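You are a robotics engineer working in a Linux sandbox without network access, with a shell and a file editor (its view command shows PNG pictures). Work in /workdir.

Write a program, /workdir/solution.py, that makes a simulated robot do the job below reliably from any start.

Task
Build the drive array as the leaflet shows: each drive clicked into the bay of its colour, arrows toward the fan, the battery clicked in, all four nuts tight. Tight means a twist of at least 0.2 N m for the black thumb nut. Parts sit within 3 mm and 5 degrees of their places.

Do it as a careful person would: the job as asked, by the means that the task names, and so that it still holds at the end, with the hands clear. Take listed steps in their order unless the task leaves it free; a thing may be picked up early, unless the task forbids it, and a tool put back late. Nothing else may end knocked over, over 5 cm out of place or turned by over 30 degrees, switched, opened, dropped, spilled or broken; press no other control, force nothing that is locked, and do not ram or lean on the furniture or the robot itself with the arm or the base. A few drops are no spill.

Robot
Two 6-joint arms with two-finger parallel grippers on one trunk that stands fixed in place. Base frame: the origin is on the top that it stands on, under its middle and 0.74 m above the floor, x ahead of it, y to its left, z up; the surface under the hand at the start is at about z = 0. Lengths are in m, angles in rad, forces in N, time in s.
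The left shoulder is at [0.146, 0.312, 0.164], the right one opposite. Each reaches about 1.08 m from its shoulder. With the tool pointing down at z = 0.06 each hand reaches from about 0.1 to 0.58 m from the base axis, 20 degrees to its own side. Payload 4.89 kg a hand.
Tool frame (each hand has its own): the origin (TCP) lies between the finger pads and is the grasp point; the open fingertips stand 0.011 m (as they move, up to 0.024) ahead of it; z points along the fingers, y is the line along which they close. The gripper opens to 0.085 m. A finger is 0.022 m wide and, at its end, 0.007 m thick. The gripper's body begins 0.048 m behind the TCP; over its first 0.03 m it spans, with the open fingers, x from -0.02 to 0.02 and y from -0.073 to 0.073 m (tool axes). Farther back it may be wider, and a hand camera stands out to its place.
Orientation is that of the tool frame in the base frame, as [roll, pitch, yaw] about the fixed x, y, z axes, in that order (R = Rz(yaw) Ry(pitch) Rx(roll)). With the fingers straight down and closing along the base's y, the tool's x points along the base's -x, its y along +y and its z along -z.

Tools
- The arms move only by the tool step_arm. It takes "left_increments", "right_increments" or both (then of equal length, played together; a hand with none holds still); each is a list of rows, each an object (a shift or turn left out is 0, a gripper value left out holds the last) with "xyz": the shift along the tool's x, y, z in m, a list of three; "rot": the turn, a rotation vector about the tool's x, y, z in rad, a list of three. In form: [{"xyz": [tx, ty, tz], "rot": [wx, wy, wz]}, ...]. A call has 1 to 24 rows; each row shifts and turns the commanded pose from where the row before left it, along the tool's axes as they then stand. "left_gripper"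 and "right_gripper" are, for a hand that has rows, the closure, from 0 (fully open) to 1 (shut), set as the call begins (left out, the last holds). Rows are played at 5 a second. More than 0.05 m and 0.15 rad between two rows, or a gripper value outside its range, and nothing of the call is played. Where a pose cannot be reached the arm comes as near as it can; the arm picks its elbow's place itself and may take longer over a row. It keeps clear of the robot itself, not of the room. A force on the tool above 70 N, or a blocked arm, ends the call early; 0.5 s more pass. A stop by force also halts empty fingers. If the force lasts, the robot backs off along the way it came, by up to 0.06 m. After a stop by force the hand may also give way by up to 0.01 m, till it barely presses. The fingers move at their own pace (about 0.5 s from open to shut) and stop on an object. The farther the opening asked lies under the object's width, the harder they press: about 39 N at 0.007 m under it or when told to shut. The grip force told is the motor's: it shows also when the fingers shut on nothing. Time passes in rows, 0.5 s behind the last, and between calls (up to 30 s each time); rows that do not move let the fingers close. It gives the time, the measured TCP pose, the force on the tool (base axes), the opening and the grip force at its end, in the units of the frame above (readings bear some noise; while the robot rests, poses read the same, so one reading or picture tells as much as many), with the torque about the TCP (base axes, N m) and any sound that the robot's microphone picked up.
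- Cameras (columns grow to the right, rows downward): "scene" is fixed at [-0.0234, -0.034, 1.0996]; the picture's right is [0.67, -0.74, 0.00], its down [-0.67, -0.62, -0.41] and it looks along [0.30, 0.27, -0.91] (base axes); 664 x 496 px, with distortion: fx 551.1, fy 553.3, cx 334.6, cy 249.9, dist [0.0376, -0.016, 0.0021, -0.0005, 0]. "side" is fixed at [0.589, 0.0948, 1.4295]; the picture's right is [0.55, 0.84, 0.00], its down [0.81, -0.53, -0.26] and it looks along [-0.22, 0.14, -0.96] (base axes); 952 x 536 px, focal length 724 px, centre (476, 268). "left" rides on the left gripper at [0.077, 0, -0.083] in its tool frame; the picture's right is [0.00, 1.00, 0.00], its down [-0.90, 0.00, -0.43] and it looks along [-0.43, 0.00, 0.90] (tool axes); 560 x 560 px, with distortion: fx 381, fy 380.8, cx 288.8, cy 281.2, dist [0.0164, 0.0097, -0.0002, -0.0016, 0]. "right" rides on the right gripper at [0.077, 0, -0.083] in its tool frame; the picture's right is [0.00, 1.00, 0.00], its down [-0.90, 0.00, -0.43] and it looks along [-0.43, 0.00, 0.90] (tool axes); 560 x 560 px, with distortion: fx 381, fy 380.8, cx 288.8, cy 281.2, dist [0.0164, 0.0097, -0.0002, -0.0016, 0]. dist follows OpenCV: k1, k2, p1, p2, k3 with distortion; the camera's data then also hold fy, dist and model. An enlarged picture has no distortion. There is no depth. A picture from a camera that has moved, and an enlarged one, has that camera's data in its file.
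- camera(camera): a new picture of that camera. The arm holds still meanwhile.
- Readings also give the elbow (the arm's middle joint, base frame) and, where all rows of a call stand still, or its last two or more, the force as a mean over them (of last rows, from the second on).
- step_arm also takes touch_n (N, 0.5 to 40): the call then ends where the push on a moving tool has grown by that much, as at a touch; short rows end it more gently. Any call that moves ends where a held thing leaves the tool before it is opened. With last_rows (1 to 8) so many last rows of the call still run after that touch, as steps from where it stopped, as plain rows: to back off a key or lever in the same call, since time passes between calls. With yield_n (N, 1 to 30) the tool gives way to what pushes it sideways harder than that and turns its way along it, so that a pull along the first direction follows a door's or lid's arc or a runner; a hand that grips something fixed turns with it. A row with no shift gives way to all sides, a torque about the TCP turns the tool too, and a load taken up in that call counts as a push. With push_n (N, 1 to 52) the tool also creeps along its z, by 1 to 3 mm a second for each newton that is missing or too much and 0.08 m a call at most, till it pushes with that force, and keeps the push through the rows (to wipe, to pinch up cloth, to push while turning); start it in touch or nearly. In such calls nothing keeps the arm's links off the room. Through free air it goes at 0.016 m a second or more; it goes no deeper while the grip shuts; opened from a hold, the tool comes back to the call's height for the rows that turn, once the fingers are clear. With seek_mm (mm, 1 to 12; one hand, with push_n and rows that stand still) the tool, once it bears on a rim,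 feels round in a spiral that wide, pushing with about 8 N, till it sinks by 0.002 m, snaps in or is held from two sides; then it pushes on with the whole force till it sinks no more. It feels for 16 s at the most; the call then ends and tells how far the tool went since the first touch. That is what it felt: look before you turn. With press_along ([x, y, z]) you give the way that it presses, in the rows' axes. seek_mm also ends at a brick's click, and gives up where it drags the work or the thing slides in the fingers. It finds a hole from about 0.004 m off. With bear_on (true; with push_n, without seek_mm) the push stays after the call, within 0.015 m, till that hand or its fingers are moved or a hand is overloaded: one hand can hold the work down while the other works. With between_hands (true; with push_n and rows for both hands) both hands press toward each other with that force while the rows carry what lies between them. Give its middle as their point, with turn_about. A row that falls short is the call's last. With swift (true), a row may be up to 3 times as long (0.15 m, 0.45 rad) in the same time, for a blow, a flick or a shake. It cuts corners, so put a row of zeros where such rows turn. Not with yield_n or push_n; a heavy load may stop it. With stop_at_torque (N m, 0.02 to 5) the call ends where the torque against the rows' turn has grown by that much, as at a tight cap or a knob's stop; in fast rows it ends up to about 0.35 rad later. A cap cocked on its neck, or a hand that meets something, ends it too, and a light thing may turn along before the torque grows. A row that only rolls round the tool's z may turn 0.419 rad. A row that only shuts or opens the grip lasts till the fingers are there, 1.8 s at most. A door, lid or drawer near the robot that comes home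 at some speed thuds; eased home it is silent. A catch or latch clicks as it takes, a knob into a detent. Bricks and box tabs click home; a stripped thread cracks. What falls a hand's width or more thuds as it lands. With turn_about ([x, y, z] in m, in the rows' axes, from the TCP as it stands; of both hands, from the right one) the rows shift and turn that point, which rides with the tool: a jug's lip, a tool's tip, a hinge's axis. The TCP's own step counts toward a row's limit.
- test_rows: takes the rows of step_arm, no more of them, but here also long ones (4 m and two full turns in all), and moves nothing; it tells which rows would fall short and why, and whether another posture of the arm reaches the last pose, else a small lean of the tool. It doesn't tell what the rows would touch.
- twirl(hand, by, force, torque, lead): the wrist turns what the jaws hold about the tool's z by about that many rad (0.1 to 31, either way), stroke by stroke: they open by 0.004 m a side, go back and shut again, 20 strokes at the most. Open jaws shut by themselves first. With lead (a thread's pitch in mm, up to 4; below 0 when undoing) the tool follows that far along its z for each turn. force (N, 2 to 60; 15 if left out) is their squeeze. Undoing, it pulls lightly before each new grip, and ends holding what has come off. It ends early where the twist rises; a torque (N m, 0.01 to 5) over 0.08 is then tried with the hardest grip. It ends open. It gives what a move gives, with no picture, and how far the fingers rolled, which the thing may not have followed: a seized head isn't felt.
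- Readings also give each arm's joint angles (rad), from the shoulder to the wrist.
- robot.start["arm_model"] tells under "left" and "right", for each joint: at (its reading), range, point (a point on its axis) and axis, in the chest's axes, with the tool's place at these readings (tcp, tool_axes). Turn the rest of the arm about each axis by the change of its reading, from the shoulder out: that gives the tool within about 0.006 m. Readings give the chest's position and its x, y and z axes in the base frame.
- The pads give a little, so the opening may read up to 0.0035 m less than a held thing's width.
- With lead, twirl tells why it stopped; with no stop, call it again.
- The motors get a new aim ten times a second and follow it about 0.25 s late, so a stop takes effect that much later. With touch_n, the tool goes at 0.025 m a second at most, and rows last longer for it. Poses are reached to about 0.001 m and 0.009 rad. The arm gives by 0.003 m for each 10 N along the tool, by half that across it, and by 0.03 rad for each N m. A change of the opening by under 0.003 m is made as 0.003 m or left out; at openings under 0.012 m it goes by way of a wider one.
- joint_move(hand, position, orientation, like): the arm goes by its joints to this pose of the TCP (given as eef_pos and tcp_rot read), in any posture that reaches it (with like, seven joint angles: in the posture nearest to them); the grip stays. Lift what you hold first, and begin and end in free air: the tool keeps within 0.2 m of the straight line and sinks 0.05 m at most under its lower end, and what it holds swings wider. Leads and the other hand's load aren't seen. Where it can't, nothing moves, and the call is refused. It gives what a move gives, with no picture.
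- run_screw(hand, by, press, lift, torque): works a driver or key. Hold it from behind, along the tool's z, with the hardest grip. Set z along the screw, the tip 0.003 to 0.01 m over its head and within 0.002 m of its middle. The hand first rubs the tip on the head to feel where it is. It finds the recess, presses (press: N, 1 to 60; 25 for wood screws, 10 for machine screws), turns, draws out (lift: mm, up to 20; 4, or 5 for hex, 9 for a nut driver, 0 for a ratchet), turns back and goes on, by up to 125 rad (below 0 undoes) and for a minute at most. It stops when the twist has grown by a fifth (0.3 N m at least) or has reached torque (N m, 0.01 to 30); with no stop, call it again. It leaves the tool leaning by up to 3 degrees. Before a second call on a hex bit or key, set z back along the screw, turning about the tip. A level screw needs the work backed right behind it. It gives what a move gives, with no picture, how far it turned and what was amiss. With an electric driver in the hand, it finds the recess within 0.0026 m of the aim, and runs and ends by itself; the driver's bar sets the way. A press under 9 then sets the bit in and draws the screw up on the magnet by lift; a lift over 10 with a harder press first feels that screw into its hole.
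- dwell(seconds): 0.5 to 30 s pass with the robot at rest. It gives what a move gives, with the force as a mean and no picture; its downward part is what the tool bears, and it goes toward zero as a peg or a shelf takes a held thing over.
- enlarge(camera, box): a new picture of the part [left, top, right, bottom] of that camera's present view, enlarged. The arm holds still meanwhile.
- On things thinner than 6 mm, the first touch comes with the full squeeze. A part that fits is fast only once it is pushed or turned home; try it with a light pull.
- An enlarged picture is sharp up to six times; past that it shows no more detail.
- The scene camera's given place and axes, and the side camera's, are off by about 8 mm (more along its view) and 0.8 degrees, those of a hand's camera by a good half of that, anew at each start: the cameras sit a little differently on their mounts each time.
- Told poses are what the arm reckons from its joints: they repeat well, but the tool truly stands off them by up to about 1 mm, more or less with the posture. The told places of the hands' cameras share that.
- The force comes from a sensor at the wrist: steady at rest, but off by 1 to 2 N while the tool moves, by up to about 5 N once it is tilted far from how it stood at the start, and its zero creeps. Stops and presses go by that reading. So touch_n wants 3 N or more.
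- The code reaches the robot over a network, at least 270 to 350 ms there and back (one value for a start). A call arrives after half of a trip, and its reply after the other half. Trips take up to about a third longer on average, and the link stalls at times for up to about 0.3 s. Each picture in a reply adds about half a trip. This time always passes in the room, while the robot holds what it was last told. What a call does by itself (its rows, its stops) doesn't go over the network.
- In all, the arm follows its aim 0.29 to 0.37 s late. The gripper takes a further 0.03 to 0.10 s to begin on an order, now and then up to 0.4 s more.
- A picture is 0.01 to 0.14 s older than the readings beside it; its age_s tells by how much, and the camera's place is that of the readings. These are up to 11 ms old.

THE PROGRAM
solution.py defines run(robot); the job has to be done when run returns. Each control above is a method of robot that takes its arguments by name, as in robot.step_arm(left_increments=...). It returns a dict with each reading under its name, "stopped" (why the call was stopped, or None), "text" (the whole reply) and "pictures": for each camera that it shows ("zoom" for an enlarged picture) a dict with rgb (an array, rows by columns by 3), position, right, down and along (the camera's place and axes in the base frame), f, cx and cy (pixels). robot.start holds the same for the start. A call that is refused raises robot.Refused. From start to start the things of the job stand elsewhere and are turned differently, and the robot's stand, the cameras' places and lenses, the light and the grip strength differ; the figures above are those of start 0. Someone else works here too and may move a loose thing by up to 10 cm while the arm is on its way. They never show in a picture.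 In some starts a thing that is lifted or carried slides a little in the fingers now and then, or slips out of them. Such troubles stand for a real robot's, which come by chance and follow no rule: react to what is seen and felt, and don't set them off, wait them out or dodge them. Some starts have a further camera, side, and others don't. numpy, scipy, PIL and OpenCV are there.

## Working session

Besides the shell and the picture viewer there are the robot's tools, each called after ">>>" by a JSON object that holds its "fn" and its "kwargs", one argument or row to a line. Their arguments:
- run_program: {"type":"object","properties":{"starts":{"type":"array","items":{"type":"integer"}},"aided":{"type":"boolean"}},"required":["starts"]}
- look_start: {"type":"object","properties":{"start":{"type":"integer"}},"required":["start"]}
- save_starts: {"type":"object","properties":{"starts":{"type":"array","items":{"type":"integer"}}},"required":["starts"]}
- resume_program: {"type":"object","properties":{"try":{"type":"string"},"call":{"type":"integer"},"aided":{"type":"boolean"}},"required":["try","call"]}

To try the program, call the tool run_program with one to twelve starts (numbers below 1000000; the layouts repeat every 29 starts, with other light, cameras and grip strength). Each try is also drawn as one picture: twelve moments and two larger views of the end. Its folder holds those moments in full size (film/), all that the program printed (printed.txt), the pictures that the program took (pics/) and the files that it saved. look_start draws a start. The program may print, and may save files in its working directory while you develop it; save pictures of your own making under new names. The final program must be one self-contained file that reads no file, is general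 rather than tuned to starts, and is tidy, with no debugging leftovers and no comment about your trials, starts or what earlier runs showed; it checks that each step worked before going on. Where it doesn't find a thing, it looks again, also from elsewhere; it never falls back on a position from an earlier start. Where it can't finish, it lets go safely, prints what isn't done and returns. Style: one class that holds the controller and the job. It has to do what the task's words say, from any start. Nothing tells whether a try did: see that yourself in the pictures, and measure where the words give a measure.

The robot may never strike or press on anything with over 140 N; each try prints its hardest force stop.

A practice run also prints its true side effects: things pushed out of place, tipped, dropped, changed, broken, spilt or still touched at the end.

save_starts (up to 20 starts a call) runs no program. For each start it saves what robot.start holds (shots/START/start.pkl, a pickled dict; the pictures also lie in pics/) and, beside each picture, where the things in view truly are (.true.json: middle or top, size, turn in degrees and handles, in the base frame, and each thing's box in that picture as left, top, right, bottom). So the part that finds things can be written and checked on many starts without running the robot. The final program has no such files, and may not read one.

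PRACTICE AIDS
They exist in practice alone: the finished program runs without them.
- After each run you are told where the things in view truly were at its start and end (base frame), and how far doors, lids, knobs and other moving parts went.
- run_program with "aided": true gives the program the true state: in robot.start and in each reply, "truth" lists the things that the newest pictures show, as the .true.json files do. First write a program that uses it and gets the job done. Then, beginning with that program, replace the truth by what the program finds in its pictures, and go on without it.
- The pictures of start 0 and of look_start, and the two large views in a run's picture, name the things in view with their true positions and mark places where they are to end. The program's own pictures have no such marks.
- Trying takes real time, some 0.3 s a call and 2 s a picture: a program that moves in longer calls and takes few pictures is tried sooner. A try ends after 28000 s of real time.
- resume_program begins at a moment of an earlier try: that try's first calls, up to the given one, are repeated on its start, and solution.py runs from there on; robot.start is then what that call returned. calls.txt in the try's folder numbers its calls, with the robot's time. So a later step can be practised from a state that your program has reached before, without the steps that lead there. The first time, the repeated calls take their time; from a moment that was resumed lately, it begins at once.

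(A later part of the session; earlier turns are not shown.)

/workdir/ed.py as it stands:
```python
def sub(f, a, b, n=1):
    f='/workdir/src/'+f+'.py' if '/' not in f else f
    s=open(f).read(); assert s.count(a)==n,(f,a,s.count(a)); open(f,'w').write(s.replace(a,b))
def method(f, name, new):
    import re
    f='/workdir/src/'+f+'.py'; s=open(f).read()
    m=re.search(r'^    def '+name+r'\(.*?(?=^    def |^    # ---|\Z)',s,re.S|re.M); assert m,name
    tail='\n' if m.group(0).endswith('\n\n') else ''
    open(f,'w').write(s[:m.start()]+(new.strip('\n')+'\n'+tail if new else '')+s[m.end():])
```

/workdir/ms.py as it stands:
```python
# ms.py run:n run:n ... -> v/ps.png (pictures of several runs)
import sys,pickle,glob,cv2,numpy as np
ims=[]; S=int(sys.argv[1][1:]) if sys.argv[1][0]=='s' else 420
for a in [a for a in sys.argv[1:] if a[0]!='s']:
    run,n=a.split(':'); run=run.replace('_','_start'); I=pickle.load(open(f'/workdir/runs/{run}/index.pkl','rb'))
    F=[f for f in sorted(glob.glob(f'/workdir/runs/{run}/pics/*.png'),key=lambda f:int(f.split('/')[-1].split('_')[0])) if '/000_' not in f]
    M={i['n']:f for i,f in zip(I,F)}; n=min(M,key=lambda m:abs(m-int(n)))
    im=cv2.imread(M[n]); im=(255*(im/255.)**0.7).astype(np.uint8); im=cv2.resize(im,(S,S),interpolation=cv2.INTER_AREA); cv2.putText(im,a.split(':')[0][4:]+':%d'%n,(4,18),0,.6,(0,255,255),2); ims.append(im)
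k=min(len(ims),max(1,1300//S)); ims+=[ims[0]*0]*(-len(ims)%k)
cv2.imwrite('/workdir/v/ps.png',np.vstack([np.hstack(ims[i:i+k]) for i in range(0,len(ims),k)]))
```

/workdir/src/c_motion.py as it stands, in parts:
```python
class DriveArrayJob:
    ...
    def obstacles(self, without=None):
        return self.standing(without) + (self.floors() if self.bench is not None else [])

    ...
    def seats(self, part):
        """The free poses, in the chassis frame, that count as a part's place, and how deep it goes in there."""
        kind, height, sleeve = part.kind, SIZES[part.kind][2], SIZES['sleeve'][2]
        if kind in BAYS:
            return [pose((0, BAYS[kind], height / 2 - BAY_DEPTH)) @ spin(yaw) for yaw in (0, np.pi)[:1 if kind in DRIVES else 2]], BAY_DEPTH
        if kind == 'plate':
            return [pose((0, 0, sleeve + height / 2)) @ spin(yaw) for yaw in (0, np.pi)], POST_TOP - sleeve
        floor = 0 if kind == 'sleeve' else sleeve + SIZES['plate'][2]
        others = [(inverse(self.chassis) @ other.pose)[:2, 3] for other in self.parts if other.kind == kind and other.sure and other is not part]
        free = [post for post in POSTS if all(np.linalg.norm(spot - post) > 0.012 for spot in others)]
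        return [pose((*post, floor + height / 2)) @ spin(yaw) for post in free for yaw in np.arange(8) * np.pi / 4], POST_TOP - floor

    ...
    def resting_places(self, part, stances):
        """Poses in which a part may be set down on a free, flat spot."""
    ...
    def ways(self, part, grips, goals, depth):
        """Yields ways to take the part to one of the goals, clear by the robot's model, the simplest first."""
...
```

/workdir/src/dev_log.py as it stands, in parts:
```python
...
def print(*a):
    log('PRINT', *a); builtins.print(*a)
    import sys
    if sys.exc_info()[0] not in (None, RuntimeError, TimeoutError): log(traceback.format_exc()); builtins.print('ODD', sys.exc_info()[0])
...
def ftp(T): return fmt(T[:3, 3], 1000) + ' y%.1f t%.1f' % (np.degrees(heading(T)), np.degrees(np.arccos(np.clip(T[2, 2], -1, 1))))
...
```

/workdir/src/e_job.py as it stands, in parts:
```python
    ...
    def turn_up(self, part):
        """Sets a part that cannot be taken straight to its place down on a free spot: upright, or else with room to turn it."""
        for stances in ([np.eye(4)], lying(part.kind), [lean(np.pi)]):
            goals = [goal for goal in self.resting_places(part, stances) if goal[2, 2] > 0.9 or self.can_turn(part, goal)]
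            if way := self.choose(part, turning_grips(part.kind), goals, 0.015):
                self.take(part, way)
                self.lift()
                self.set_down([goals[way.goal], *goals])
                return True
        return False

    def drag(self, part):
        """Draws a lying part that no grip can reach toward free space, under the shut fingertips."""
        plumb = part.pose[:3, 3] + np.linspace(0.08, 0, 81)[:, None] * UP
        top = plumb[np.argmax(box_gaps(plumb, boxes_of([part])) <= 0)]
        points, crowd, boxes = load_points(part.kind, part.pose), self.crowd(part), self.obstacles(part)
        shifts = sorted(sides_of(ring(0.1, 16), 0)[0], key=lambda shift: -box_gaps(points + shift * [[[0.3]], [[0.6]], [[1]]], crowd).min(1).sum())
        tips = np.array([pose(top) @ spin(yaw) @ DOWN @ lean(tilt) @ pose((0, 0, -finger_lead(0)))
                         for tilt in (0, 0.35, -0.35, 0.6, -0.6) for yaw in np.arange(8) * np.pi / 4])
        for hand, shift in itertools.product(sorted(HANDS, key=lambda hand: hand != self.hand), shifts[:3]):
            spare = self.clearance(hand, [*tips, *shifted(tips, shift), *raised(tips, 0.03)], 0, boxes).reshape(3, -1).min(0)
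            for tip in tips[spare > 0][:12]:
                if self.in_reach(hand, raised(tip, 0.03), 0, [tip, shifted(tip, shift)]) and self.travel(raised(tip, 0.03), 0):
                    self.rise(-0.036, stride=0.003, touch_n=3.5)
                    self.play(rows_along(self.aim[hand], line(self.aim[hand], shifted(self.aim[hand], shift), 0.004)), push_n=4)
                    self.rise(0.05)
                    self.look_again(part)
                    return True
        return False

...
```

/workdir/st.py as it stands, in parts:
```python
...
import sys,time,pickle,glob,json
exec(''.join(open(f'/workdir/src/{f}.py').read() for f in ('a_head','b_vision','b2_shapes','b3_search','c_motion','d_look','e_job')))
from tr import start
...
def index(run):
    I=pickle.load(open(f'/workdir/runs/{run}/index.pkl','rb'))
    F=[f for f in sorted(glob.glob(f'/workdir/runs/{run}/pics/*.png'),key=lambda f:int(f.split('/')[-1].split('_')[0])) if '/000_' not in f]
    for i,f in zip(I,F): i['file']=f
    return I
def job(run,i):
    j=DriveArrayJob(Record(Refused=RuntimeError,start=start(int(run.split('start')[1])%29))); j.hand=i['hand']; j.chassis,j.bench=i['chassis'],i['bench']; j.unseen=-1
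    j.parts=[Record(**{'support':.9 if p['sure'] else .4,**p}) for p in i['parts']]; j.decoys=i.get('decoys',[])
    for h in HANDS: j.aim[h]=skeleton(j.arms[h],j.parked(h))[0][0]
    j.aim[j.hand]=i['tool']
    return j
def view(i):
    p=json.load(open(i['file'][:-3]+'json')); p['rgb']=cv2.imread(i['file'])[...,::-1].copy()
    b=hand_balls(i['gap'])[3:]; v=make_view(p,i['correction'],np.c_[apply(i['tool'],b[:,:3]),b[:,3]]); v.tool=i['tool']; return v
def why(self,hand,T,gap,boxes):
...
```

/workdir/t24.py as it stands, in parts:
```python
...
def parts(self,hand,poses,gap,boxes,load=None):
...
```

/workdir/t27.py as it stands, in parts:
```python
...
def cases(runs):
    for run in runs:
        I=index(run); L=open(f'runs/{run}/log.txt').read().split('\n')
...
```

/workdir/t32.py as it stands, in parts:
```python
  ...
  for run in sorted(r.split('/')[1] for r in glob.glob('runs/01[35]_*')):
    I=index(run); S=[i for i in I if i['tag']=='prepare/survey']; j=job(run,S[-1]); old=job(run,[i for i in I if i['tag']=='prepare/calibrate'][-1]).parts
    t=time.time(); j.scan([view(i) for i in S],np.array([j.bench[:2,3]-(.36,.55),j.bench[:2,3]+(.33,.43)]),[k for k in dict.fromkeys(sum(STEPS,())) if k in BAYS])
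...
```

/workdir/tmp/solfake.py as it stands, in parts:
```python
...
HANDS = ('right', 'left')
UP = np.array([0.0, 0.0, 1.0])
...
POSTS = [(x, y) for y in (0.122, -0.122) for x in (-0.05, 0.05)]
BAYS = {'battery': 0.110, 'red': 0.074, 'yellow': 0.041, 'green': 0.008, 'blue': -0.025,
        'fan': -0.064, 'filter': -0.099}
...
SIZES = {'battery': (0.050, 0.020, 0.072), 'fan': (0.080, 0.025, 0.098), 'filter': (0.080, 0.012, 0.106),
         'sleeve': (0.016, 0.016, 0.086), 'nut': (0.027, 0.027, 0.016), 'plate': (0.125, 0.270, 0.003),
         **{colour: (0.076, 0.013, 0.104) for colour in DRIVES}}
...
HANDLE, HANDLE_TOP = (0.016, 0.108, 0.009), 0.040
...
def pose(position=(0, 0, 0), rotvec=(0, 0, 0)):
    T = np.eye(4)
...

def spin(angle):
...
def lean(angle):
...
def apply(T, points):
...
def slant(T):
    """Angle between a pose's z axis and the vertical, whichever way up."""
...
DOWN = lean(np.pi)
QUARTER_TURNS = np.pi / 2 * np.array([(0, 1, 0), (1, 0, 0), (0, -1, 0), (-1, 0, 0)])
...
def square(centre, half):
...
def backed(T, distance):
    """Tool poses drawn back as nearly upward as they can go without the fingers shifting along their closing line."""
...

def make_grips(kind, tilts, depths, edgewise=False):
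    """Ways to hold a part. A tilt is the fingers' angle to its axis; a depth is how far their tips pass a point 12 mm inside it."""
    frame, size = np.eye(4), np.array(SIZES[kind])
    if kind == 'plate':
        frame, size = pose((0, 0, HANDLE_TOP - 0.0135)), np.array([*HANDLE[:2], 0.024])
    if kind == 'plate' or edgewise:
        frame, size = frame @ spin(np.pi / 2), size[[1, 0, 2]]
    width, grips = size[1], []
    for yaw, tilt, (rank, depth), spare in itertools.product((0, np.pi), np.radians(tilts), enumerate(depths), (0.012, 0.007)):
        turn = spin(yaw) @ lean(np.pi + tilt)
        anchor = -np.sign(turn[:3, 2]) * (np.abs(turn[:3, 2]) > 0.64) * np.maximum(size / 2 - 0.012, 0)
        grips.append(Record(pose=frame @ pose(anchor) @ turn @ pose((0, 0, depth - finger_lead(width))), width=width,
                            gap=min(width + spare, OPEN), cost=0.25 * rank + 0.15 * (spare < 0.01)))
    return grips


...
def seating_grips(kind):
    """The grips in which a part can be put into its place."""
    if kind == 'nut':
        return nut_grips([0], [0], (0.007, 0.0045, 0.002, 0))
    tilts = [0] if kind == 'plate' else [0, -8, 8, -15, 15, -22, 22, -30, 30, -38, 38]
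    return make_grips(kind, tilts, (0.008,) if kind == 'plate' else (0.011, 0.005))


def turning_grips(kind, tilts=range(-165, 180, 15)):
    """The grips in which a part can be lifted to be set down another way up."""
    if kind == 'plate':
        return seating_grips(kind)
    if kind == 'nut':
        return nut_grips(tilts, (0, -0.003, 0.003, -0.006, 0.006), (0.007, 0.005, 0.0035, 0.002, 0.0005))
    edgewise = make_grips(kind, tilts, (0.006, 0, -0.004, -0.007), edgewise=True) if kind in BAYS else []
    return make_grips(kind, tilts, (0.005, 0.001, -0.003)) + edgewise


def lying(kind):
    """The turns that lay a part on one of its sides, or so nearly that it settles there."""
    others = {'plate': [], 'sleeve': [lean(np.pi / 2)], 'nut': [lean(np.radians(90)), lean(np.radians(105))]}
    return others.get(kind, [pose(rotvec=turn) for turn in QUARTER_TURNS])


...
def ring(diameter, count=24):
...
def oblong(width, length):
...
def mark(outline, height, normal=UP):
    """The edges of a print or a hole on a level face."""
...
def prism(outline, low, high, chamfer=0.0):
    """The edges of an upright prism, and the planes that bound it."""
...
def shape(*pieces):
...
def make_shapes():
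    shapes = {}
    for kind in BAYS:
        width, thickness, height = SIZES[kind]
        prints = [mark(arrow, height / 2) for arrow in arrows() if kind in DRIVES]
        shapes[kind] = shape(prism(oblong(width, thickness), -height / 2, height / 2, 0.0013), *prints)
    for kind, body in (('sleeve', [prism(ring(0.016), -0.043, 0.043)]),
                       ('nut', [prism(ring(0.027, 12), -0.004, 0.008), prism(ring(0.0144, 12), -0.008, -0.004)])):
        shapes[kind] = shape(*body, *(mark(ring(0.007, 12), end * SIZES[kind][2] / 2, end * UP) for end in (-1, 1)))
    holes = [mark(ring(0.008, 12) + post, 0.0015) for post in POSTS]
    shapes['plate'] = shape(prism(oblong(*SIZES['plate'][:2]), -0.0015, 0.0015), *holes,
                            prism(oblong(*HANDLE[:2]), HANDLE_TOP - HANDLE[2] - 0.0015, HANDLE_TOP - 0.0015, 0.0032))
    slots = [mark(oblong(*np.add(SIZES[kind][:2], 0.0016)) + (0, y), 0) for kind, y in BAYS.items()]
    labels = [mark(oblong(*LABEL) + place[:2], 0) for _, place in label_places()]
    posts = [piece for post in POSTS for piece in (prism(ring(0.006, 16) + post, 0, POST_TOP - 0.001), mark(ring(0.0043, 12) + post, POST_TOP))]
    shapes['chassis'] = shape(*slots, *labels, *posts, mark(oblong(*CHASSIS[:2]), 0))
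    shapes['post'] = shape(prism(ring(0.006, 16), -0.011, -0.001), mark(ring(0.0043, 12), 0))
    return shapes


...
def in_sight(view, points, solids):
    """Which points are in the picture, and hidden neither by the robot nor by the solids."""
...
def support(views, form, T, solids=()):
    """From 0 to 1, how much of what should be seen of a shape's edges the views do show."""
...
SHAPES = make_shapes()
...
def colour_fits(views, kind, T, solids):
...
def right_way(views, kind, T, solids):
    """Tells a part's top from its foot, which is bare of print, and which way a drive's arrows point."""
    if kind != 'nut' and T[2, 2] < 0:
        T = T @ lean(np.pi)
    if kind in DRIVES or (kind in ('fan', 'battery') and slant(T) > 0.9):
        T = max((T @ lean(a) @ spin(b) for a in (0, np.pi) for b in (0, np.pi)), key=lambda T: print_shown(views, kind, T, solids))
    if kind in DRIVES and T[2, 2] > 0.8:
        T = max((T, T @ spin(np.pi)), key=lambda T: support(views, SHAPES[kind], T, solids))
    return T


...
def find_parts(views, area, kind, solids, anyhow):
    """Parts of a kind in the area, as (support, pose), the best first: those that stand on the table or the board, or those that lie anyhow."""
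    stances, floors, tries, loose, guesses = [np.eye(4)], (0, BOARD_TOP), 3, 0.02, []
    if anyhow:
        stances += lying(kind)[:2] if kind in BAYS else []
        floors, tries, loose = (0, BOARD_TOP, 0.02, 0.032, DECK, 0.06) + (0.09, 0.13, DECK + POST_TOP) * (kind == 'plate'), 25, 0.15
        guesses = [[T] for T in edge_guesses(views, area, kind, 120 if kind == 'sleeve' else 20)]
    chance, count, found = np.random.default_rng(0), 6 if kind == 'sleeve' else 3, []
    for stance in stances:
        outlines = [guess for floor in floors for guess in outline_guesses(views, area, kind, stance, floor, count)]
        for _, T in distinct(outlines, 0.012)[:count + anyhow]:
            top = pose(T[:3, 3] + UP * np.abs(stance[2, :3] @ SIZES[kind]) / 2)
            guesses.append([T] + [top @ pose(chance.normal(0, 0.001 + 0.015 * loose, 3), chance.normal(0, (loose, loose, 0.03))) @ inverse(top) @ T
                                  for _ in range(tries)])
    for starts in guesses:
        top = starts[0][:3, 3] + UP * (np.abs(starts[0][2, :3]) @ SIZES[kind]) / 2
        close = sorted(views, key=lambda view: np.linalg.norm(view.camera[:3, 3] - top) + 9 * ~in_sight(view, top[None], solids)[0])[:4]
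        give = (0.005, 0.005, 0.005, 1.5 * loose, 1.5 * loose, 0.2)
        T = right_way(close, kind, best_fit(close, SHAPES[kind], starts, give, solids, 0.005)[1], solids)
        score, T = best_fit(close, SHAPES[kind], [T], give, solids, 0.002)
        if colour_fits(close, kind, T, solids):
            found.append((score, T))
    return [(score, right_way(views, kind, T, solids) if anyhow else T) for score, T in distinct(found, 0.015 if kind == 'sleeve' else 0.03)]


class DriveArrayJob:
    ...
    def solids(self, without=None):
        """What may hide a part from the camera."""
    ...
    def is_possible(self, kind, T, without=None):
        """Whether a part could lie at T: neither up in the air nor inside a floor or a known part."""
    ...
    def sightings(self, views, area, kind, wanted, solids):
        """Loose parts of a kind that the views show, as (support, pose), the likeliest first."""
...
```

```bash
cd /workdir; cat t26.py mkres.py src/dev_resume.py; python ms.py 022_121:476 022_121:479 022_121:482 022_121:516 022_121:519 022_121:522
```

```text
exec(open('st.py').read())
def state(run,n,kind):
    I=index(run); i=min((i for i in I if any(p['kind']==kind for p in i['parts'])),key=lambda i:abs(i['n']-n)); j=job(run,i); return j,[p for p in j.parts if p.kind==kind][0]
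def report(j,p,tilts=(-75,-60,-45,-30,30,45,60,75)):
    kind=p.kind
    print(ftp(p.pose),p.pose[:3,2], [(q.kind,ftp(q.pose),round(q.support,2)) for q in j.parts if q is not p and np.linalg.norm(q.pose[:2,3]-p.pose[:2,3])<.13])
    boxes=j.obstacles(p)
    for h in HANDS:
        out=[]
        for g in turning_grips(kind,tilts):
            T=p.pose@g.pose
            if T[2,2]<-.4 and g.cost in (0.5,):
                w=why(j,h,T,g.gap,boxes)[0]
                if 'nan' not in w: out.append('%.0f:%s|%s'%(np.degrees(np.arccos(-g.pose[2,2])),w,why(j,h,backed(T,.05),g.gap,boxes)[0]))
        print(' ',h,' '.join(out))
    print(' spots',[tuple(np.round(T[:2,3]*1000).astype(int).tolist()) for T in j.resting_places(p,[np.eye(4)])[::8]])
if __name__=='__main__':
  for run,n,kind in (('016_start87',246,'yellow'),('016_start85',211,'blue')):
    j,p=state(run,n,kind); report(j,p,(-90,-75,-60,-45,-30,30,45,60,75,90))
    print(j.can_turn(p,p.pose))
    goals=j.resting_places(p,[np.eye(4)])
    print([(w.hand,w.cost) for w in j.ways(p,turning_grips(kind),goals,.015)][:3])
# python mkres.py RUN n  -> src/dev_resume.py : carries on from picture call n of that run
exec(open('st.py').read())
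import base64
run,n=sys.argv[1],int(sys.argv[2]); I=index(run); i=[i for i in I if i['n']==n][0]; j=job(run,i)
s0=pickle.load(open(f'/workdir/shots/{int(run.split("start")[1])}/start.pkl','rb')) if glob.glob(f'/workdir/shots/{int(run.split("start")[1])}/start.pkl') else None
assert s0, 'save_starts first'
j0=DriveArrayJob(Record(start=s0)); cor={h:[k['correction'] for k in I if k['hand']==h and k['n']<=n][-1] for h in HANDS}
for h in HANDS:
    later=[k['correction'] for k in I if k['hand']==h]; cor[h]=later[-1] if not np.allclose(later[-1],np.eye(4)) else cor[h]
P=[{k:(v.tolist() if isinstance(v,np.ndarray) else v if not isinstance(v,np.generic) else v.item()) for k,v in vars(p).items() if k in('kind','pose','seat','support','sure')} for p in j.parts]
state=dict(hand=i['hand'],chassis=i['chassis'].tolist(),bench=i['bench'].tolist(),parts=P,cor={h:cor[h].tolist() for h in HANDS},mount={h:j0.mount[h].tolist() for h in HANDS},aim={h:i['aim'][h].tolist() for h in HANDS},
  lens={h:{k:float(j0.lens[h][k]) for k in('f','cx','cy')} for h in HANDS},arms={h:{k:np.array(v).tolist() for k,v in vars(j0.arms[h]).items()} for h in HANDS})
open('src/dev_resume.py','w').write('\nSTATE = '+repr(state)+'''
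def _rinit(self, robot):
    S=STATE; A=lambda d:{h:np.array(d[h]) for h in HANDS}
    self.robot=robot; self.hand=S['hand']; self.arms={h:Record(**{k:np.array(v) for k,v in S['arms'][h].items()}) for h in HANDS}
    self.now=robot.r.step_arm(**{self.hand+'_increments':[{}]}); robot.clock=0
    self.aim,self.mount,self.correction=A(S['aim']),A(S['mount']),A(S['cor']); self.lens={h:dict(S['lens'][h],rgb=np.zeros((560,560,3))) for h in HANDS}
    self.bench,self.chassis=np.array(S['bench']),np.array(S['chassis']); self.unseen=-1
    self.parts=[Record(**{k:np.array(v) if isinstance(v,list) else v for k,v in p.items()}) for p in S['parts']]
    self.decoys,self.shunned,self.trail,self.held,self.heard=[],[],[],None,''
DriveArrayJob.__init__=_rinit
DriveArrayJob.prepare=lambda self:None
'''+(sys.argv[3] if len(sys.argv)>3 else ''))

STATE = {'hand': 'right', 'chassis': [[0.9999974808484107, -0.0022446150744367963, 0.0, 0.2280284191362221], [0.0022446150744367963, 0.9999974808484107, 0.0, 0.09055325516028834], [0.0, 0.0, 1.0, 0.045], [0.0, 0.0, 0.0, 1.0]], 'bench': [[0.9999996247909786, -0.0008662666461540095, 0.0, 0.22730165148790582], [0.0008662666461540095, 0.9999996247909786, 0.0, 0.08977131569395946], [0.0, 0.0, 1.0, 0.0], [0.0, 0.0, 0.0, 1.0]], 'parts': [{'support': 0.6878880966286208, 'kind': 'battery', 'pose': [[0.9999974808484107, -0.0022446150744367963, 0.0, 0.22778151147803405], [0.0022446150744367963, 0.9999974808484107, 0.0, 0.2005529780536135], [0.0, 0.0, 1.0, 0.05499999999999999], [0.0, 0.0, 0.0, 1.0]], 'seat': [[1.0, 0.0, 0.0, 0.0], [0.0, 1.0, 0.0, 0.11], [0.0, 0.0, 1.0, 0.009999999999999998], [0.0, 0.0, 0.0, 1.0]], 'sure': True}, {'support': 0.7838183432836386, 'kind': 'yellow', 'pose': [[0.9999974808484107, -0.0022446150744367963, 0.0, 0.2279363899181702], [0.0022446150744367963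, 0.9999974808484107, 0.0, 0.13155315187507316], [0.0, 0.0, 1.0, 0.071], [0.0, 0.0, 0.0, 1.0]], 'seat': [[1.0, 0.0, 0.0, 0.0], [0.0, 1.0, 0.0, 0.041], [0.0, 0.0, 1.0, 0.026], [0.0, 0.0, 0.0, 1.0]], 'sure': True}, {'support': 0.714538358667371, 'kind': 'green', 'pose': [[0.9999974808484107, -0.0022446150744367963, 0.0, 0.2280104622156266], [0.0022446150744367963, 0.9999974808484107, 0.0, 0.09855323500707562], [0.0, 0.0, 1.0, 0.071], [0.0, 0.0, 0.0, 1.0]], 'seat': [[1.0, 0.0, 0.0, 0.0], [0.0, 1.0, 0.0, 0.008], [0.0, 0.0, 1.0, 0.026], [0.0, 0.0, 0.0, 1.0]], 'sure': True}, {'support': 0.7865051167339945, 'kind': 'red', 'pose': [[0.999987577911006, 0.0027702361696995428, -0.004143647577170581, 0.23994311431843363], [-0.0027714566096257985, 0.9999961177981703, -0.0002888197510155493, 0.3505669724620356], [0.004142831391773587, 0.00030030010273660767, 0.9999913733467442, 0.061014931268036844], [0.0, 0.0, 0.0, 1.0]], 'seat': None, 'sure': True}, {'support': 0.7562958985084322, 'kind': 'fan', 'pose': [[0.9999992026901884, -0.0009143257175935714, -0.0008709922326480095, 0.37550616453630337], [0.0009077947715312793, 0.9999716916079106, -0.007469396994827065, -0.10415760938272783], [0.0008777970380256677, 0.00746860035720871, 0.9999717243407753, 0.057180544258866664], [0.0, 0.0, 0.0, 1.0]], 'seat': None, 'sure': True}, {'support': 0.7519737403359583, 'kind': 'filter', 'pose': [[0.9999921523695589, 0.0027361879843560435, -0.002865043561862006, 0.3754974091512072], [-0.0027320553290290555, 0.9999952233894275, 0.0014453622409882885, -0.1645081710548522], [0.002868984659461473, -0.0014375234407884817, 0.9999948512134356, 0.06185476193900514], [0.0, 0.0, 0.0, 1.0]], 'seat': None, 'sure': True}, {'support': 0.821932197596324, 'kind': 'sleeve', 'pose': [[0.9979814317733362, 0.06348804467615213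, 0.001526439924016532, 0.19542516484526698], [-0.06349072191949703, 0.9979808511707929, 0.0017745215020629613, -0.15453203145750427], [-0.001410696914229333, -0.001867854282083917, 0.9999972605235464, 0.052414970708956767], [0.0, 0.0, 0.0, 1.0]], 'seat': None, 'sure': True}, {'support': 0.8032700377652562, 'kind': 'sleeve', 'pose': [[0.9997757975208412, -0.021166300855372383, 0.0005851492676732221, 0.1953630574017104], [0.021165694285057993, 0.9997754571307891, 0.001024062670297784, -0.09952621010964367], [-0.0006066934951520153, -0.0010114479823975873, 0.9999993044477491, 0.052466080753248705], [0.0, 0.0, 0.0, 1.0]], 'seat': None, 'sure': True}, {'support': 0.7955378291365639, 'kind': 'sleeve', 'pose': [[0.9961379788157706, -0.0877478432630637, 0.0030729730737254555, 0.2602635690256831], [0.08774686976728781, 0.9961427025963057, 0.0004504555150295532, -0.15456471597240842], [-0.0031006462025963497, -0.00017907207818938675, 0.9999951769515275, 0.052376941079027704], [0.0, 0.0, 0.0, 1.0]], 'seat': None, 'sure': True}, {'support': 0.7466639684650495, 'kind': 'sleeve', 'pose': [[0.9957704080431778, -0.0918219286387893, 0.003166683845336406, 0.26026716564982694], [0.09182998396705938, 0.9957715633992281, -0.002499513966099076, -0.09936059297612601], [-0.0029237835304349088, 0.0027797385686780854, 0.999991862238567, 0.05227622648340598], [0.0, 0.0, 0.0, 1.0]], 'seat': None, 'sure': True}, {'support': 0.7695452828911945, 'kind': 'plate', 'pose': [[0.999946373934435, -0.0008587607964298942, 0.010320454702655446, 0.37800489864045256], [0.0008540335805830482, 0.9999995283870166, 0.0004624417666078011, 0.0905874089726572], [-0.010320846962254812, -0.0004536029527923514, 0.9999466357573003, 0.010818325406562666], [0.0, 0.0, 0.0, 1.0]], 'seat': None, 'sure': True}, {'support': 0.9019629955291748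, 'kind': 'nut', 'pose': [[1.0, 0.0, 0.0, 0.08110723595678987], [0.0, 1.0, 0.0, -0.07557543077083662], [0.0, 0.0, 1.0, 0.008], [0.0, 0.0, 0.0, 1.0]], 'seat': None, 'sure': False}, {'support': 0.8037674427032471, 'kind': 'nut', 'pose': [[1.0, 0.0, 0.0, 0.01960723595678987], [0.0, 1.0, 0.0, -0.1190754307708366], [0.0, 0.0, 1.0, 0.008], [0.0, 0.0, 0.0, 1.0]], 'seat': None, 'sure': False}, {'support': 0.7754074335098267, 'kind': 'nut', 'pose': [[1.0, 0.0, 0.0, 0.29260723595678984], [0.0, 1.0, 0.0, -0.2615754307708366], [0.0, 0.0, 1.0, 0.008], [0.0, 0.0, 0.0, 1.0]], 'seat': None, 'sure': False}, {'support': 0.4222114682197571, 'kind': 'nut', 'pose': [[1.0, 0.0, 0.0, 0.013607235956789865], [0.0, 1.0, 0.0, -0.2570754307708366], [0.0, 0.0, 1.0, 0.008], [0.0, 0.0, 0.0, 1.0]], 'seat': None, 'sure': False}, {'support': 0.4137779474258423, 'kind': 'nut', 'pose': [[1.0, 0.0, 0.0, 0.33610723595678993], [0.0, 1.0, 0.0, -0.31407543077083666], [0.0, 0.0, 1.0, 0.008], [0.0, 0.0, 0.0, 1.0]], 'seat': None, 'sure': False}, {'support': 0.3882056474685669, 'kind': 'nut', 'pose': [[1.0, 0.0, 0.0, 0.4066072359567898], [0.0, 1.0, 0.0, -0.42207543077083665], [0.0, 0.0, 1.0, 0.0125], [0.0, 0.0, 0.0, 1.0]], 'seat': None, 'sure': False}, {'support': 0.1953885555267334, 'kind': 'nut', 'pose': [[1.0, 0.0, 0.0, 0.19360723595678989], [0.0, 1.0, 0.0, -0.3680754307708366], [0.0, 0.0, 1.0, 0.008], [0.0, 0.0, 0.0, 1.0]], 'seat': None, 'sure': False}, {'support': 0.677215732443255, 'kind': 'blue', 'pose': [[-0.8523424469594005, -0.07083609448447996, -0.5181646464488363, 0.10062052385416674], [-0.5181590791722873, -0.01989367912189037, 0.8550528698287159, 0.010035624244452142], [-0.07087680708517356, 0.9972895714130279, -0.019748138348462035, 0.010509100131388747], [0.0, 0.0, 0.0, 1.0]], 'seat': None, 'sure':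 False}], 'cor': {'right': [[0.9999417979242847, -0.008227107617533405, 0.00697964642359113, 0.0010380596661696405], [0.008245487459464762, 0.9999626026838243, -0.002608672142642657, 0.0027161963025683364], [-0.006957923577090651, 0.002666070899566314, 0.9999722392973986, 0.007290285154512203], [0.0, 0.0, 0.0, 1.0]], 'left': [[0.999996639649384, -0.0020122302709195366, -0.0016345088794364874, -0.004992179534287491], [0.0020260958490638443, 0.9999615992543623, 0.008526133488779758, 0.005683888364273268], [0.0016172895691767422, -0.008529416509637719, 0.9999623160041855, 0.005202616421471693], [0.0, 0.0, 0.0, 1.0]]}, 'mount': {'right': [[0.00043310824555925926, -0.9030161237864397, -0.42960643919634206, 0.07629974396551953], [0.9999998287149111, 0.0005602331139671967, -0.00016943731977890934, 8.916955239390845e-05], [0.00039368438494284674, -0.42960629222646485, 0.9030162117548242, -0.0831002474099029], [0.0, 0.0, 0.0, 1.0]], 'left': [[0.0007857361273746969, -0.9033992738536748, -0.4287996439123877, 0.07709983066479681], [0.9999994999308898, 0.000444546456336705, 0.0008958328068994495, -0.0004801816859936331], [-0.0006186733450675718, -0.4288001333711321, 0.9033991713878152, -0.082299729872024], [0.0, 0.0, 0.0, 1.0]]}, 'aim': {'right': [[-0.991185901636016, 0.12186934340514755, 0.05194585196140195, 0.078], [0.12170232570552789, 0.9925461516413219, -0.006378148623808185, 0.013], [-0.05233595624294327, -1.5699247457590104e-16, -0.9986295347545737, 0.214], [0.0, 0.0, 0.0, 1.0]], 'left': [[-0.6225146366376195, 0.782608156852414, -1.5822465029220232e-16, 0.023], [0.782608156852414, 0.6225146366376195, -4.6146168427892846e-17, 0.252], [6.238279286461046e-17, -1.5255456720490631e-16, -1.0, 0.696], [0.0, 0.0, 0.0, 1.0]]}, 'lens': {'right': {'f': 381.0, 'cx': 288.8, 'cy': 281.2}, 'left':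 {'f': 381.0, 'cx': 288.8, 'cy': 281.2}}, 'arms': {'right': {'base': [0.06, -0.4199, 0.1641], 'offset': 0.1340088, 'upper': 0.42500408509473264, 'fore': 0.3919689911204711, 'wrist': 0.09999330000000002, 'tool': 0.2420616862601556, 'low': [-1.95, -1.60806, 0.3, -1.25, 0.55, -3.0043300000000004], 'high': [1.95, 1.9047699999999999, 2.8123400000000003, 1.25, 2.5915926535897933, 3.0043300000000004]}, 'left': {'base': [0.06, 0.4201, 0.1641], 'offset': -0.13401055999999997, 'upper': 0.42499085544128123, 'fore': 0.391984515000274, 'wrist': 0.09999760000000003, 'tool': 0.2420597240233079, 'low': [-1.95, -1.60806, 0.3, -1.25, 0.55, -3.0043300000000004], 'high': [1.95, 1.9047699999999999, 2.8123400000000003, 1.25, 2.5915926535897933, 3.0043300000000004]}}}
def _rinit(self, robot):
    S=STATE; A=lambda d:{h:np.array(d[h]) for h in HANDS}
    self.robot=robot; self.hand=S['hand']; self.arms={h:Record(**{k:np.array(v) for k,v in S['arms'][h].items()}) for h in HANDS}
    self.now=robot.r.step_arm(**{self.hand+'_increments':[{}]}); robot.clock=0
    self.aim,self.mount,self.correction=A(S['aim']),A(S['mount']),A(S['cor']); self.lens={h:dict(S['lens'][h],rgb=np.zeros((560,560,3))) for h in HANDS}
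    self.bench,self.chassis=np.array(S['bench']),np.array(S['chassis']); self.unseen=-1
    self.parts=[Record(**{k:np.array(v) if isinstance(v,list) else v for k,v in p.items()}) for p in S['parts']]
    self.decoys,self.shunned,self.trail,self.held,self.heard=[],[],[],None,''
DriveArrayJob.__init__=_rinit
DriveArrayJob.prepare=lambda self:None
DriveArrayJob.work=lambda self: self.do_step(('blue',)); CAP=700
```

View /workdir/v/ps.png

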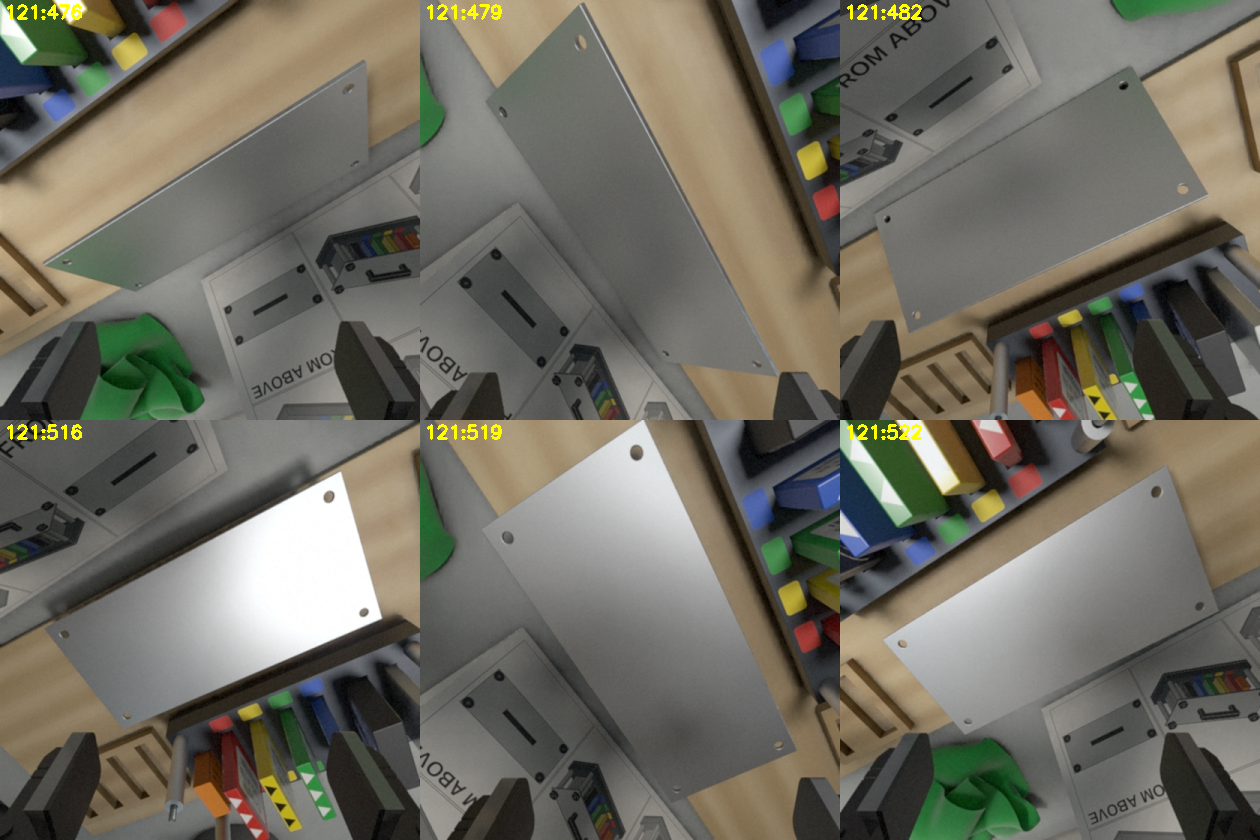

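>>> {"fn": "save_starts", "kwargs": {
  "starts": [121]
}}

```text
shots/121: start.pkl, pics/000_scene.true.json, pics/000_right.true.json, pics/000_left.true.json, pics/000_side.true.json
```

```bash
cd /workdir; python - <<'E'
from ed import *
sub('b2_shapes','''    shapes['plate'] = shape(prism(oblong(*SIZES['plate'][:2]), -0.0015, 0.0015), *holes,
                            prism(oblong(*HANDLE[:2]), HANDLE_TOP - HANDLE[2] - 0.0015, HANDLE_TOP - 0.0015, 0.0032))
''','''    handle = prism(oblong(*HANDLE[:2]), HANDLE_TOP - HANDLE[2] - 0.0015, HANDLE_TOP - 0.0015, 0.0032)
    shapes['plate'], shapes['handle'] = shape(prism(oblong(*SIZES['plate'][:2]), -0.0015, 0.0015), *holes, handle), shape(handle)
''')
sub('b2_shapes','''    holes = [mark(ring(0.008, 12) + post, 0.0015) for post in POSTS]
''','''    holes = [mark(ring(0.008, 12) + post, side * 0.0015, side * UP) for post in POSTS for side in (-1, 1)]
''')
E
cat > t42.py <<'E'
exec(open('st.py').read())
for run in sorted(r.split('/')[1] for r in glob.glob('runs/02[12]_*')):
    I=index(run); out=[]
    S=[i for i in I if i['tag']=='prepare/survey']; k=I.index(S[-1]); 
    G=[(S,I[k+1])]
    P=[k for k,i in enumerate(I[:-1]) if i['tag'].endswith(('look_again plate','inspect plate')) or (i['tag']=='' and any(p['kind']=='plate' and not p['sure'] for p in i['parts']))]
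    cur=[]
    for k in P:
        cur.append(I[k])
        if len(cur)==3: G.append((cur,I[k+1])); cur=[]
    for V,nx in G[:4]:
        p=[p for p in nx['parts'] if p['kind']=='plate']
        if not p: continue
        j=job(run,V[-1]); j.parts=[q for q in j.parts if q.kind!='plate']; T=p[0]['pose']
        out.append('%.2f(z%.0f t%.0f)'%(support([view(i) for i in V],SHAPES['handle'],T,j.solids()),T[2,3]*1000,np.degrees(slant(T))))
    print(run,*out,flush=True)
E
OMP_NUM_THREADS=1 timeout 500 python t42.py
```

```text
021_start102 0.66(z12 t0) 0.50(z58 t49) 0.65(z47 t34)
021_start110 0.59(z12 t0)
021_start111 0.59(z12 t0) 0.59(z10 t0) 0.52(z29 t17) 0.56(z29 t17)
021_start112 0.57(z12 t0) 0.61(z11 t0)
021_start113 0.59(z13 t0) 0.71(z10 t0)
021_start114 0.62(z12 t0)
021_start115 0.59(z12 t0) 0.68(z11 t0) 0.56(z11 t0)
021_start117 0.54(z11 t0) 0.64(z143 t16) 0.56(z143 t16)
021_start121 0.62(z10 t0) 0.22(z43 t41) 0.11(z47 t0)
021_start125 0.58(z12 t0) 0.66(z12 t0)
021_start95 0.55(z11 t0) 0.17(z43 t41) 0.06(z47 t0)
021_start97 0.60(z12 t0) 0.70(z10 t0)
022_start110 0.59(z12 t0) 0.65(z11 t0)
022_start112 0.60(z12 t0) 0.70(z10 t0)
022_start113 0.61(z14 t0) 0.65(z11 t1)
022_start114 0.64(z12 t0) 0.63(z11 t0)
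022_start115 0.59(z11 t0) 0.62(z10 t0)
022_start117 0.56(z11 t0) 0.69(z11 t0)
022_start121 0.61(z10 t0) 0.60(z11 t0) 0.24(z42 t41)
022_start124 0.58(z12 t0) 0.65(z11 t0)
022_start125 0.59(z12 t0) 0.67(z12 t0)
022_start139 0.65(z11 t0) 0.62(z11 t0)
022_start140 0.55(z12 t0) 0.59(z11 t0)
022_start142 0.63(z12 t0) 0.66(z11 t0)
```

```bash
cd /workdir; python - <<'E'
from ed import *
sub('b3_search','''    """Tells a part's top from its foot, which is bare of print, and which way a drive's arrows point."""
    if kind != 'nut' and T[2, 2] < 0:
        T = T @ lean(np.pi)
''','''    """Tells a part's top from its foot, which has no print or handle, and which way a drive's arrows point."""
    if kind != 'nut' and T[2, 2] < 0:
        T = T @ lean(np.pi)
    if kind == 'plate' and T[2, 3] > 0.8 * HANDLE_TOP and support(views, SHAPES['handle'], T, solids) < 0.35:
        T = T @ lean(np.pi)
''')
sub('a_head','''def make_grips(kind, tilts, depths, edgewise=False):
    """Ways to hold a part. A tilt is the fingers' angle to its axis; a depth is how far their tips pass a point 12 mm inside it."""
    frame, size = np.eye(4), np.array(SIZES[kind])
    if kind == 'plate':
        frame, size = pose((0, 0, HANDLE_TOP - 0.0135)), np.array([*HANDLE[:2], 0.024])
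    if kind == 'plate' or edgewise:
        frame, size = frame @ spin(np.pi / 2), size[[1, 0, 2]]
    width, grips = size[1], []
''','''def box_grips(frame, size, tilts, depths):
    """Ways to hold a box across the y axis of a frame in its middle.
    A tilt is the fingers' angle to the frame's z axis; a depth is how far their tips pass a point 12 mm inside the box."""
    size = np.abs(size @ frame[:3, :3])
    width, grips = size[1], []
''')
sub('a_head','''    tilts = [0] if kind == 'plate' else [0, -8, 8, -15, 15, -22, 22, -30, 30, -38, 38]
    return make_grips(kind, tilts, (0.008,) if kind == 'plate' else (0.011, 0.005))
''','''    if kind == 'plate':
        return box_grips(pose((0, 0, HANDLE_TOP - 0.0135)) @ spin(np.pi / 2), (*HANDLE[:2], 0.024), [0], [0.008])
    return box_grips(np.eye(4), SIZES[kind], (0, -8, 8, -15, 15, -22, 22, -30, 30, -38, 38), (0.011, 0.005))
''')
sub('a_head','''        return seating_grips(kind)
''','''        return seating_grips(kind) + box_grips(pose(rotvec=(np.pi / 2, 0, 0)), SIZES[kind], (-90, 90), [0.012])
''')
sub('a_head','''    edgewise = make_grips(kind, tilts, (0.006, 0, -0.004, -0.007), edgewise=True) if kind in BAYS else []
    return make_grips(kind, tilts, (0.005, 0.001, -0.003)) + edgewise
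''','''    edgewise = box_grips(spin(np.pi / 2), SIZES[kind], tilts, (0.006, 0, -0.004, -0.007)) if kind in BAYS else []
    return box_grips(np.eye(4), SIZES[kind], tilts, (0.005, 0.001, -0.003)) + edgewise
''')
sub('a_head','''    others = {'plate': [], 'sleeve': [lean(np.pi / 2)], 'nut': [lean(np.radians(90)), lean(np.radians(105))]}
    return others.get(kind, [pose(rotvec=turn) for turn in QUARTER_TURNS])
''','''    if kind in BAYS:
        return [pose(rotvec=turn) for turn in QUARTER_TURNS]
    return [lean(angle) for angle in np.radians({'plate': (30, 42), 'sleeve': (90,), 'nut': (90, 105)}[kind])]
''')
sub('e_job','if goal[2, 2] > 0.9 or self.can_turn','if goal[2, 2] > 0.7 or self.can_turn')
sub('e_job','''        plumb = part.pose[:3, 3] + np.linspace(0.08, 0, 81)[:, None] * UP
''','''        upturned = part.kind == 'plate' and part.pose[2, 2] < -0.9
        plumb = apply(part.pose, (0.04 * upturned, 0, 0)) + np.linspace(0.08, 0, 81)[:, None] * UP
''')
E
grep -n "make_grips" src/*.py
cat > t43.py <<'E'
__name__='x'; exec(open('t26.py').read())
for run in ('022_start121','021_start121','021_start95'):
  I=index(run); k=[k for k,i in enumerate(I) if any(p['kind']=='plate' and .6<slant(p['pose'])<.8 and not p['sure'] for p in i['parts'])]
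  V=[I[n] for n in k[:3]]; j=job(run,V[-1]); p=[p for p in j.parts if p.kind=='plate'][0]; t=time.time()
  R=j.sightings([view(i) for i in V],square(p.pose[:3,3],.1),'plate',1,j.solids(p)) if 0 else find_parts([view(i) for i in V],square(p.pose[:3,3],.09),'plate',j.solids(p),True)
  print(run,V[-1]['n'],[('%.2f'%s,ftp(T),j.is_possible('plate',T,p)) for s,T in R[:2]]); p.pose=R[0][1]
  G=j.resting_places(p,lying('plate')); print(len(G),[ftp(g) for g in G[:4]])
  for w in itertools.islice(j.ways(p,turning_grips('plate'),G,.015),3): print(w.hand,'%.2f'%w.cost,ftp(w.grip.pose),'take',ftp(w.path[0]@DOWN),'put',ftp(w.path[-1]@DOWN),ftp(G[w.goal]),'%.0fs'%(time.time()-t))
E
OMP_NUM_THREADS=1 timeout 500 python t43.py
```

```text
022_start121 482 [('0.54', '[412.4 114.9 145.5] y-130.8 t91.1', np.True_), ('0.47', '[524.2 373.5  95.1] y40.6 t98.5', np.True_)]
9 ['[427.5 261.5  43.5] y0.0 t30.0', '[427.5 261.5  43.5] y180.0 t30.0', '[427.5 261.5  53.9] y0.0 t42.0', '[427.5 261.5  53.9] y180.0 t42.0']
021_start121 424 [('0.55', '[557.9 353.2  58.6] y2.4 t120.0', np.True_), ('0.52', '[531.2 364.4  75.9] y37.8 t97.7', np.True_)]
20 ['[427.2 361.6  43.5] y0.0 t30.0', '[427.2 361.6  43.5] y180.0 t30.0', '[427.2 361.6  53.9] y0.0 t42.0', '[427.2 361.6  53.9] y180.0 t42.0']
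021_start95 451 [('0.54', '[476.2 100.5 142.7] y-91.6 t96.2', np.True_), ('0.41', '[475.6  16.7 132.6] y-89.8 t96.1', np.False_)]
12 ['[377.6 110.3  43.5] y0.0 t30.0', '[377.6 110.3  43.5] y180.0 t30.0', '[377.6 110.3  53.9] y0.0 t42.0', '[377.6 110.3  53.9] y180.0 t42.0']
```

```bash
cd /workdir; python - <<'E'
from ed import *
sub('b3_search','''        if colour_fits(close, kind, T, solids):
''','''        if colour_fits(close, kind, T, solids) and any(in_sight(view, T[None, :3, 3], ())[0] for view in close):
''')
E
cat > t43.py <<'E'
__name__='x'; exec(open('t27.py').read())
for run,kind,c,tr,V in cases(['022_start121','021_start121','021_start95']):
  if kind!='plate': continue
  j=job(run,V[-1]); t=time.time(); views=[view(i) for i in V]
  R=j.sightings(views,square(c,.25),'plate',2,j.solids())
  print(run,V[-1]['n'],tr,[('%.2f'%s,ftp(T)) for s,T in R[:2]]); p=Record(kind='plate',pose=R[0][1],seat=None,sure=True,support=.7); j.parts.append(p)
  G=j.resting_places(p,lying('plate')); print(len(G))
  for w in itertools.islice(j.ways(p,turning_grips('plate'),G,.015),3): print(w.hand,'%.2f'%w.cost,ftp(w.grip.pose),'take',ftp(w.path[0]@DOWN),'put',ftp(w.path[-1]@DOWN),ftp(G[w.goal]),'%.0fs'%(time.time()-t))
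  for g in turning_grips('plate')[4::2]:
    for h in HANDS: print('   ',h,ftp(p.pose@g.pose@DOWN),why(j,h,p.pose@g.pose,g.gap,j.obstacles(p)),why(j,h,backed(p.pose@g.pose,.19),g.gap,j.obstacles(p)),[why(j,h,T@g.pose,g.gap,j.obstacles(p))[0] for T in G[:4] if (T@g.pose)[2,2]<-.4]) if (p.pose@g.pose)[2,2]<-.4 else 0
E
OMP_NUM_THREADS=1 timeout 500 python t43.py
```

```text
022_start121 473 [('silver top plate', [0.449, 0.272, 0.029], -90.0, 139)] [('0.64', '[460.4 272.1  42.7] y-0.1 t138.8')]
16
    right [413.1 272.1  84.1] y90.0 t48.8 ['gb3/-18:-7'] ['ws9/-37:44'] ['gb3/-18:-51', 'lim1:nan', 'gb20/-18:-31', 'lim1:nan']
    left [413.1 272.1  84.1] y90.0 t48.8 ['lim2:2.87'] ['lim2:2.83'] ['lim2:2.96', 'lb31/-31:-93', 'lim2:2.96', 'lb32/-31:-34']
    right [413.1 272.1  84.1] y-90.0 t48.8 ['gb0/-22:-27'] ['ws9/-37:44'] ['gb3/-18:-51', 'lim1:nan', 'gb38/-18:-31', 'lim1:nan']
    left [413.1 272.1  84.1] y-90.0 t48.8 ['lim2:2.87'] ['lim2:2.83'] ['lim2:2.96', 'lb31/-31:-93', 'lim2:2.96', 'lb32/-31:-34']
021_start121 415 [('silver top plate', [0.46, 0.245, 0.029], -90.0, 139)] [('0.66', '[471.6 244.8  43. ] y179.7 t138.8')]
16
    right [424.3 245.   84.4] y89.8 t48.8 ['lb22/-20:-10'] ['gb29/-16:59'] []
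    left [424.3 245.   84.4] y89.8 t48.8 ['lb22/-23:-23'] ['ws4/-37:-19'] []
    right [424.3 245.   84.4] y-90.2 t48.8 ['lb22/-20:-10'] ['gb13/-16:59'] []
    left [424.3 245.   84.4] y-90.2 t48.8 ['lb22/-23:-23'] ['ws4/-37:-19'] []
021_start95 442 [('silver top plate', [0.4, 0.096, 0.029], -91.0, 139)] [('0.71', '[412.   95.3  42.8] y-0.6 t138.7'), ('0.48', '[509.3 299.9  67.3] y-1.3 t125.8')]
16
    right [364.8  95.8  84.3] y89.4 t48.7 ['lb22/-19:-9'] ['lb27/-35:44'] ['lb24/-20:-50', 'lb31/-30:-90', 'gb20/-15:-26', 'lb32/-30:-34']
    left [364.8  95.8  84.3] y89.4 t48.7 ['lb25/-22:-19'] ['gb29/-15:59'] ['lb22/-13:-58', 'lb31/-30:-90', 'gb20/-15:-26', 'lb32/-30:-34']
    right [364.8  95.8  84.3] y-90.6 t48.7 ['lb22/-19:-9'] ['lb27/-35:44'] ['lb24/-20:-50', 'lb31/-30:-90', 'gb38/-15:-26', 'lb32/-30:-34']
    left [364.8  95.8  84.3] y-90.6 t48.7 ['lb25/-22:-19'] ['gb13/-15:59'] ['lb22/-13:-58', 'lb31/-30:-90', 'gb38/-15:-26', 'lb32/-30:-34']
```

```bash
cd /workdir; python - <<'E'
from ed import *
sub('a_head',"SIZES[kind], (-90, 90), [0.012])","SIZES[kind], (-125, -110, -90, -70, -55, 55, 70, 90, 110, 125), (0.012, 0.004))")
sub('a_head',"'plate': (30, 42)","'plate': (30, 45, 60)")
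sub('e_job','if goal[2, 2] > 0.7 or self.can_turn','if goal[2, 2] > 0.3 or self.can_turn')
E
sed -i '/for g in turning_grips/,$d' t43.py;  OMP_NUM_THREADS=1 timeout 500 python t43.py
```

```text
022_start121 473 [('silver top plate', [0.449, 0.272, 0.029], -90.0, 139)] [('0.64', '[460.4 272.1  42.7] y-0.1 t138.8')]
24
021_start121 415 [('silver top plate', [0.46, 0.245, 0.029], -90.0, 139)] [('0.66', '[471.6 244.8  43. ] y179.7 t138.8')]
24
021_start95 442 [('silver top plate', [0.4, 0.096, 0.029], -91.0, 139)] [('0.71', '[412.   95.3  42.8] y-0.6 t138.7'), ('0.48', '[509.3 299.9  67.3] y-1.3 t125.8')]
24
```

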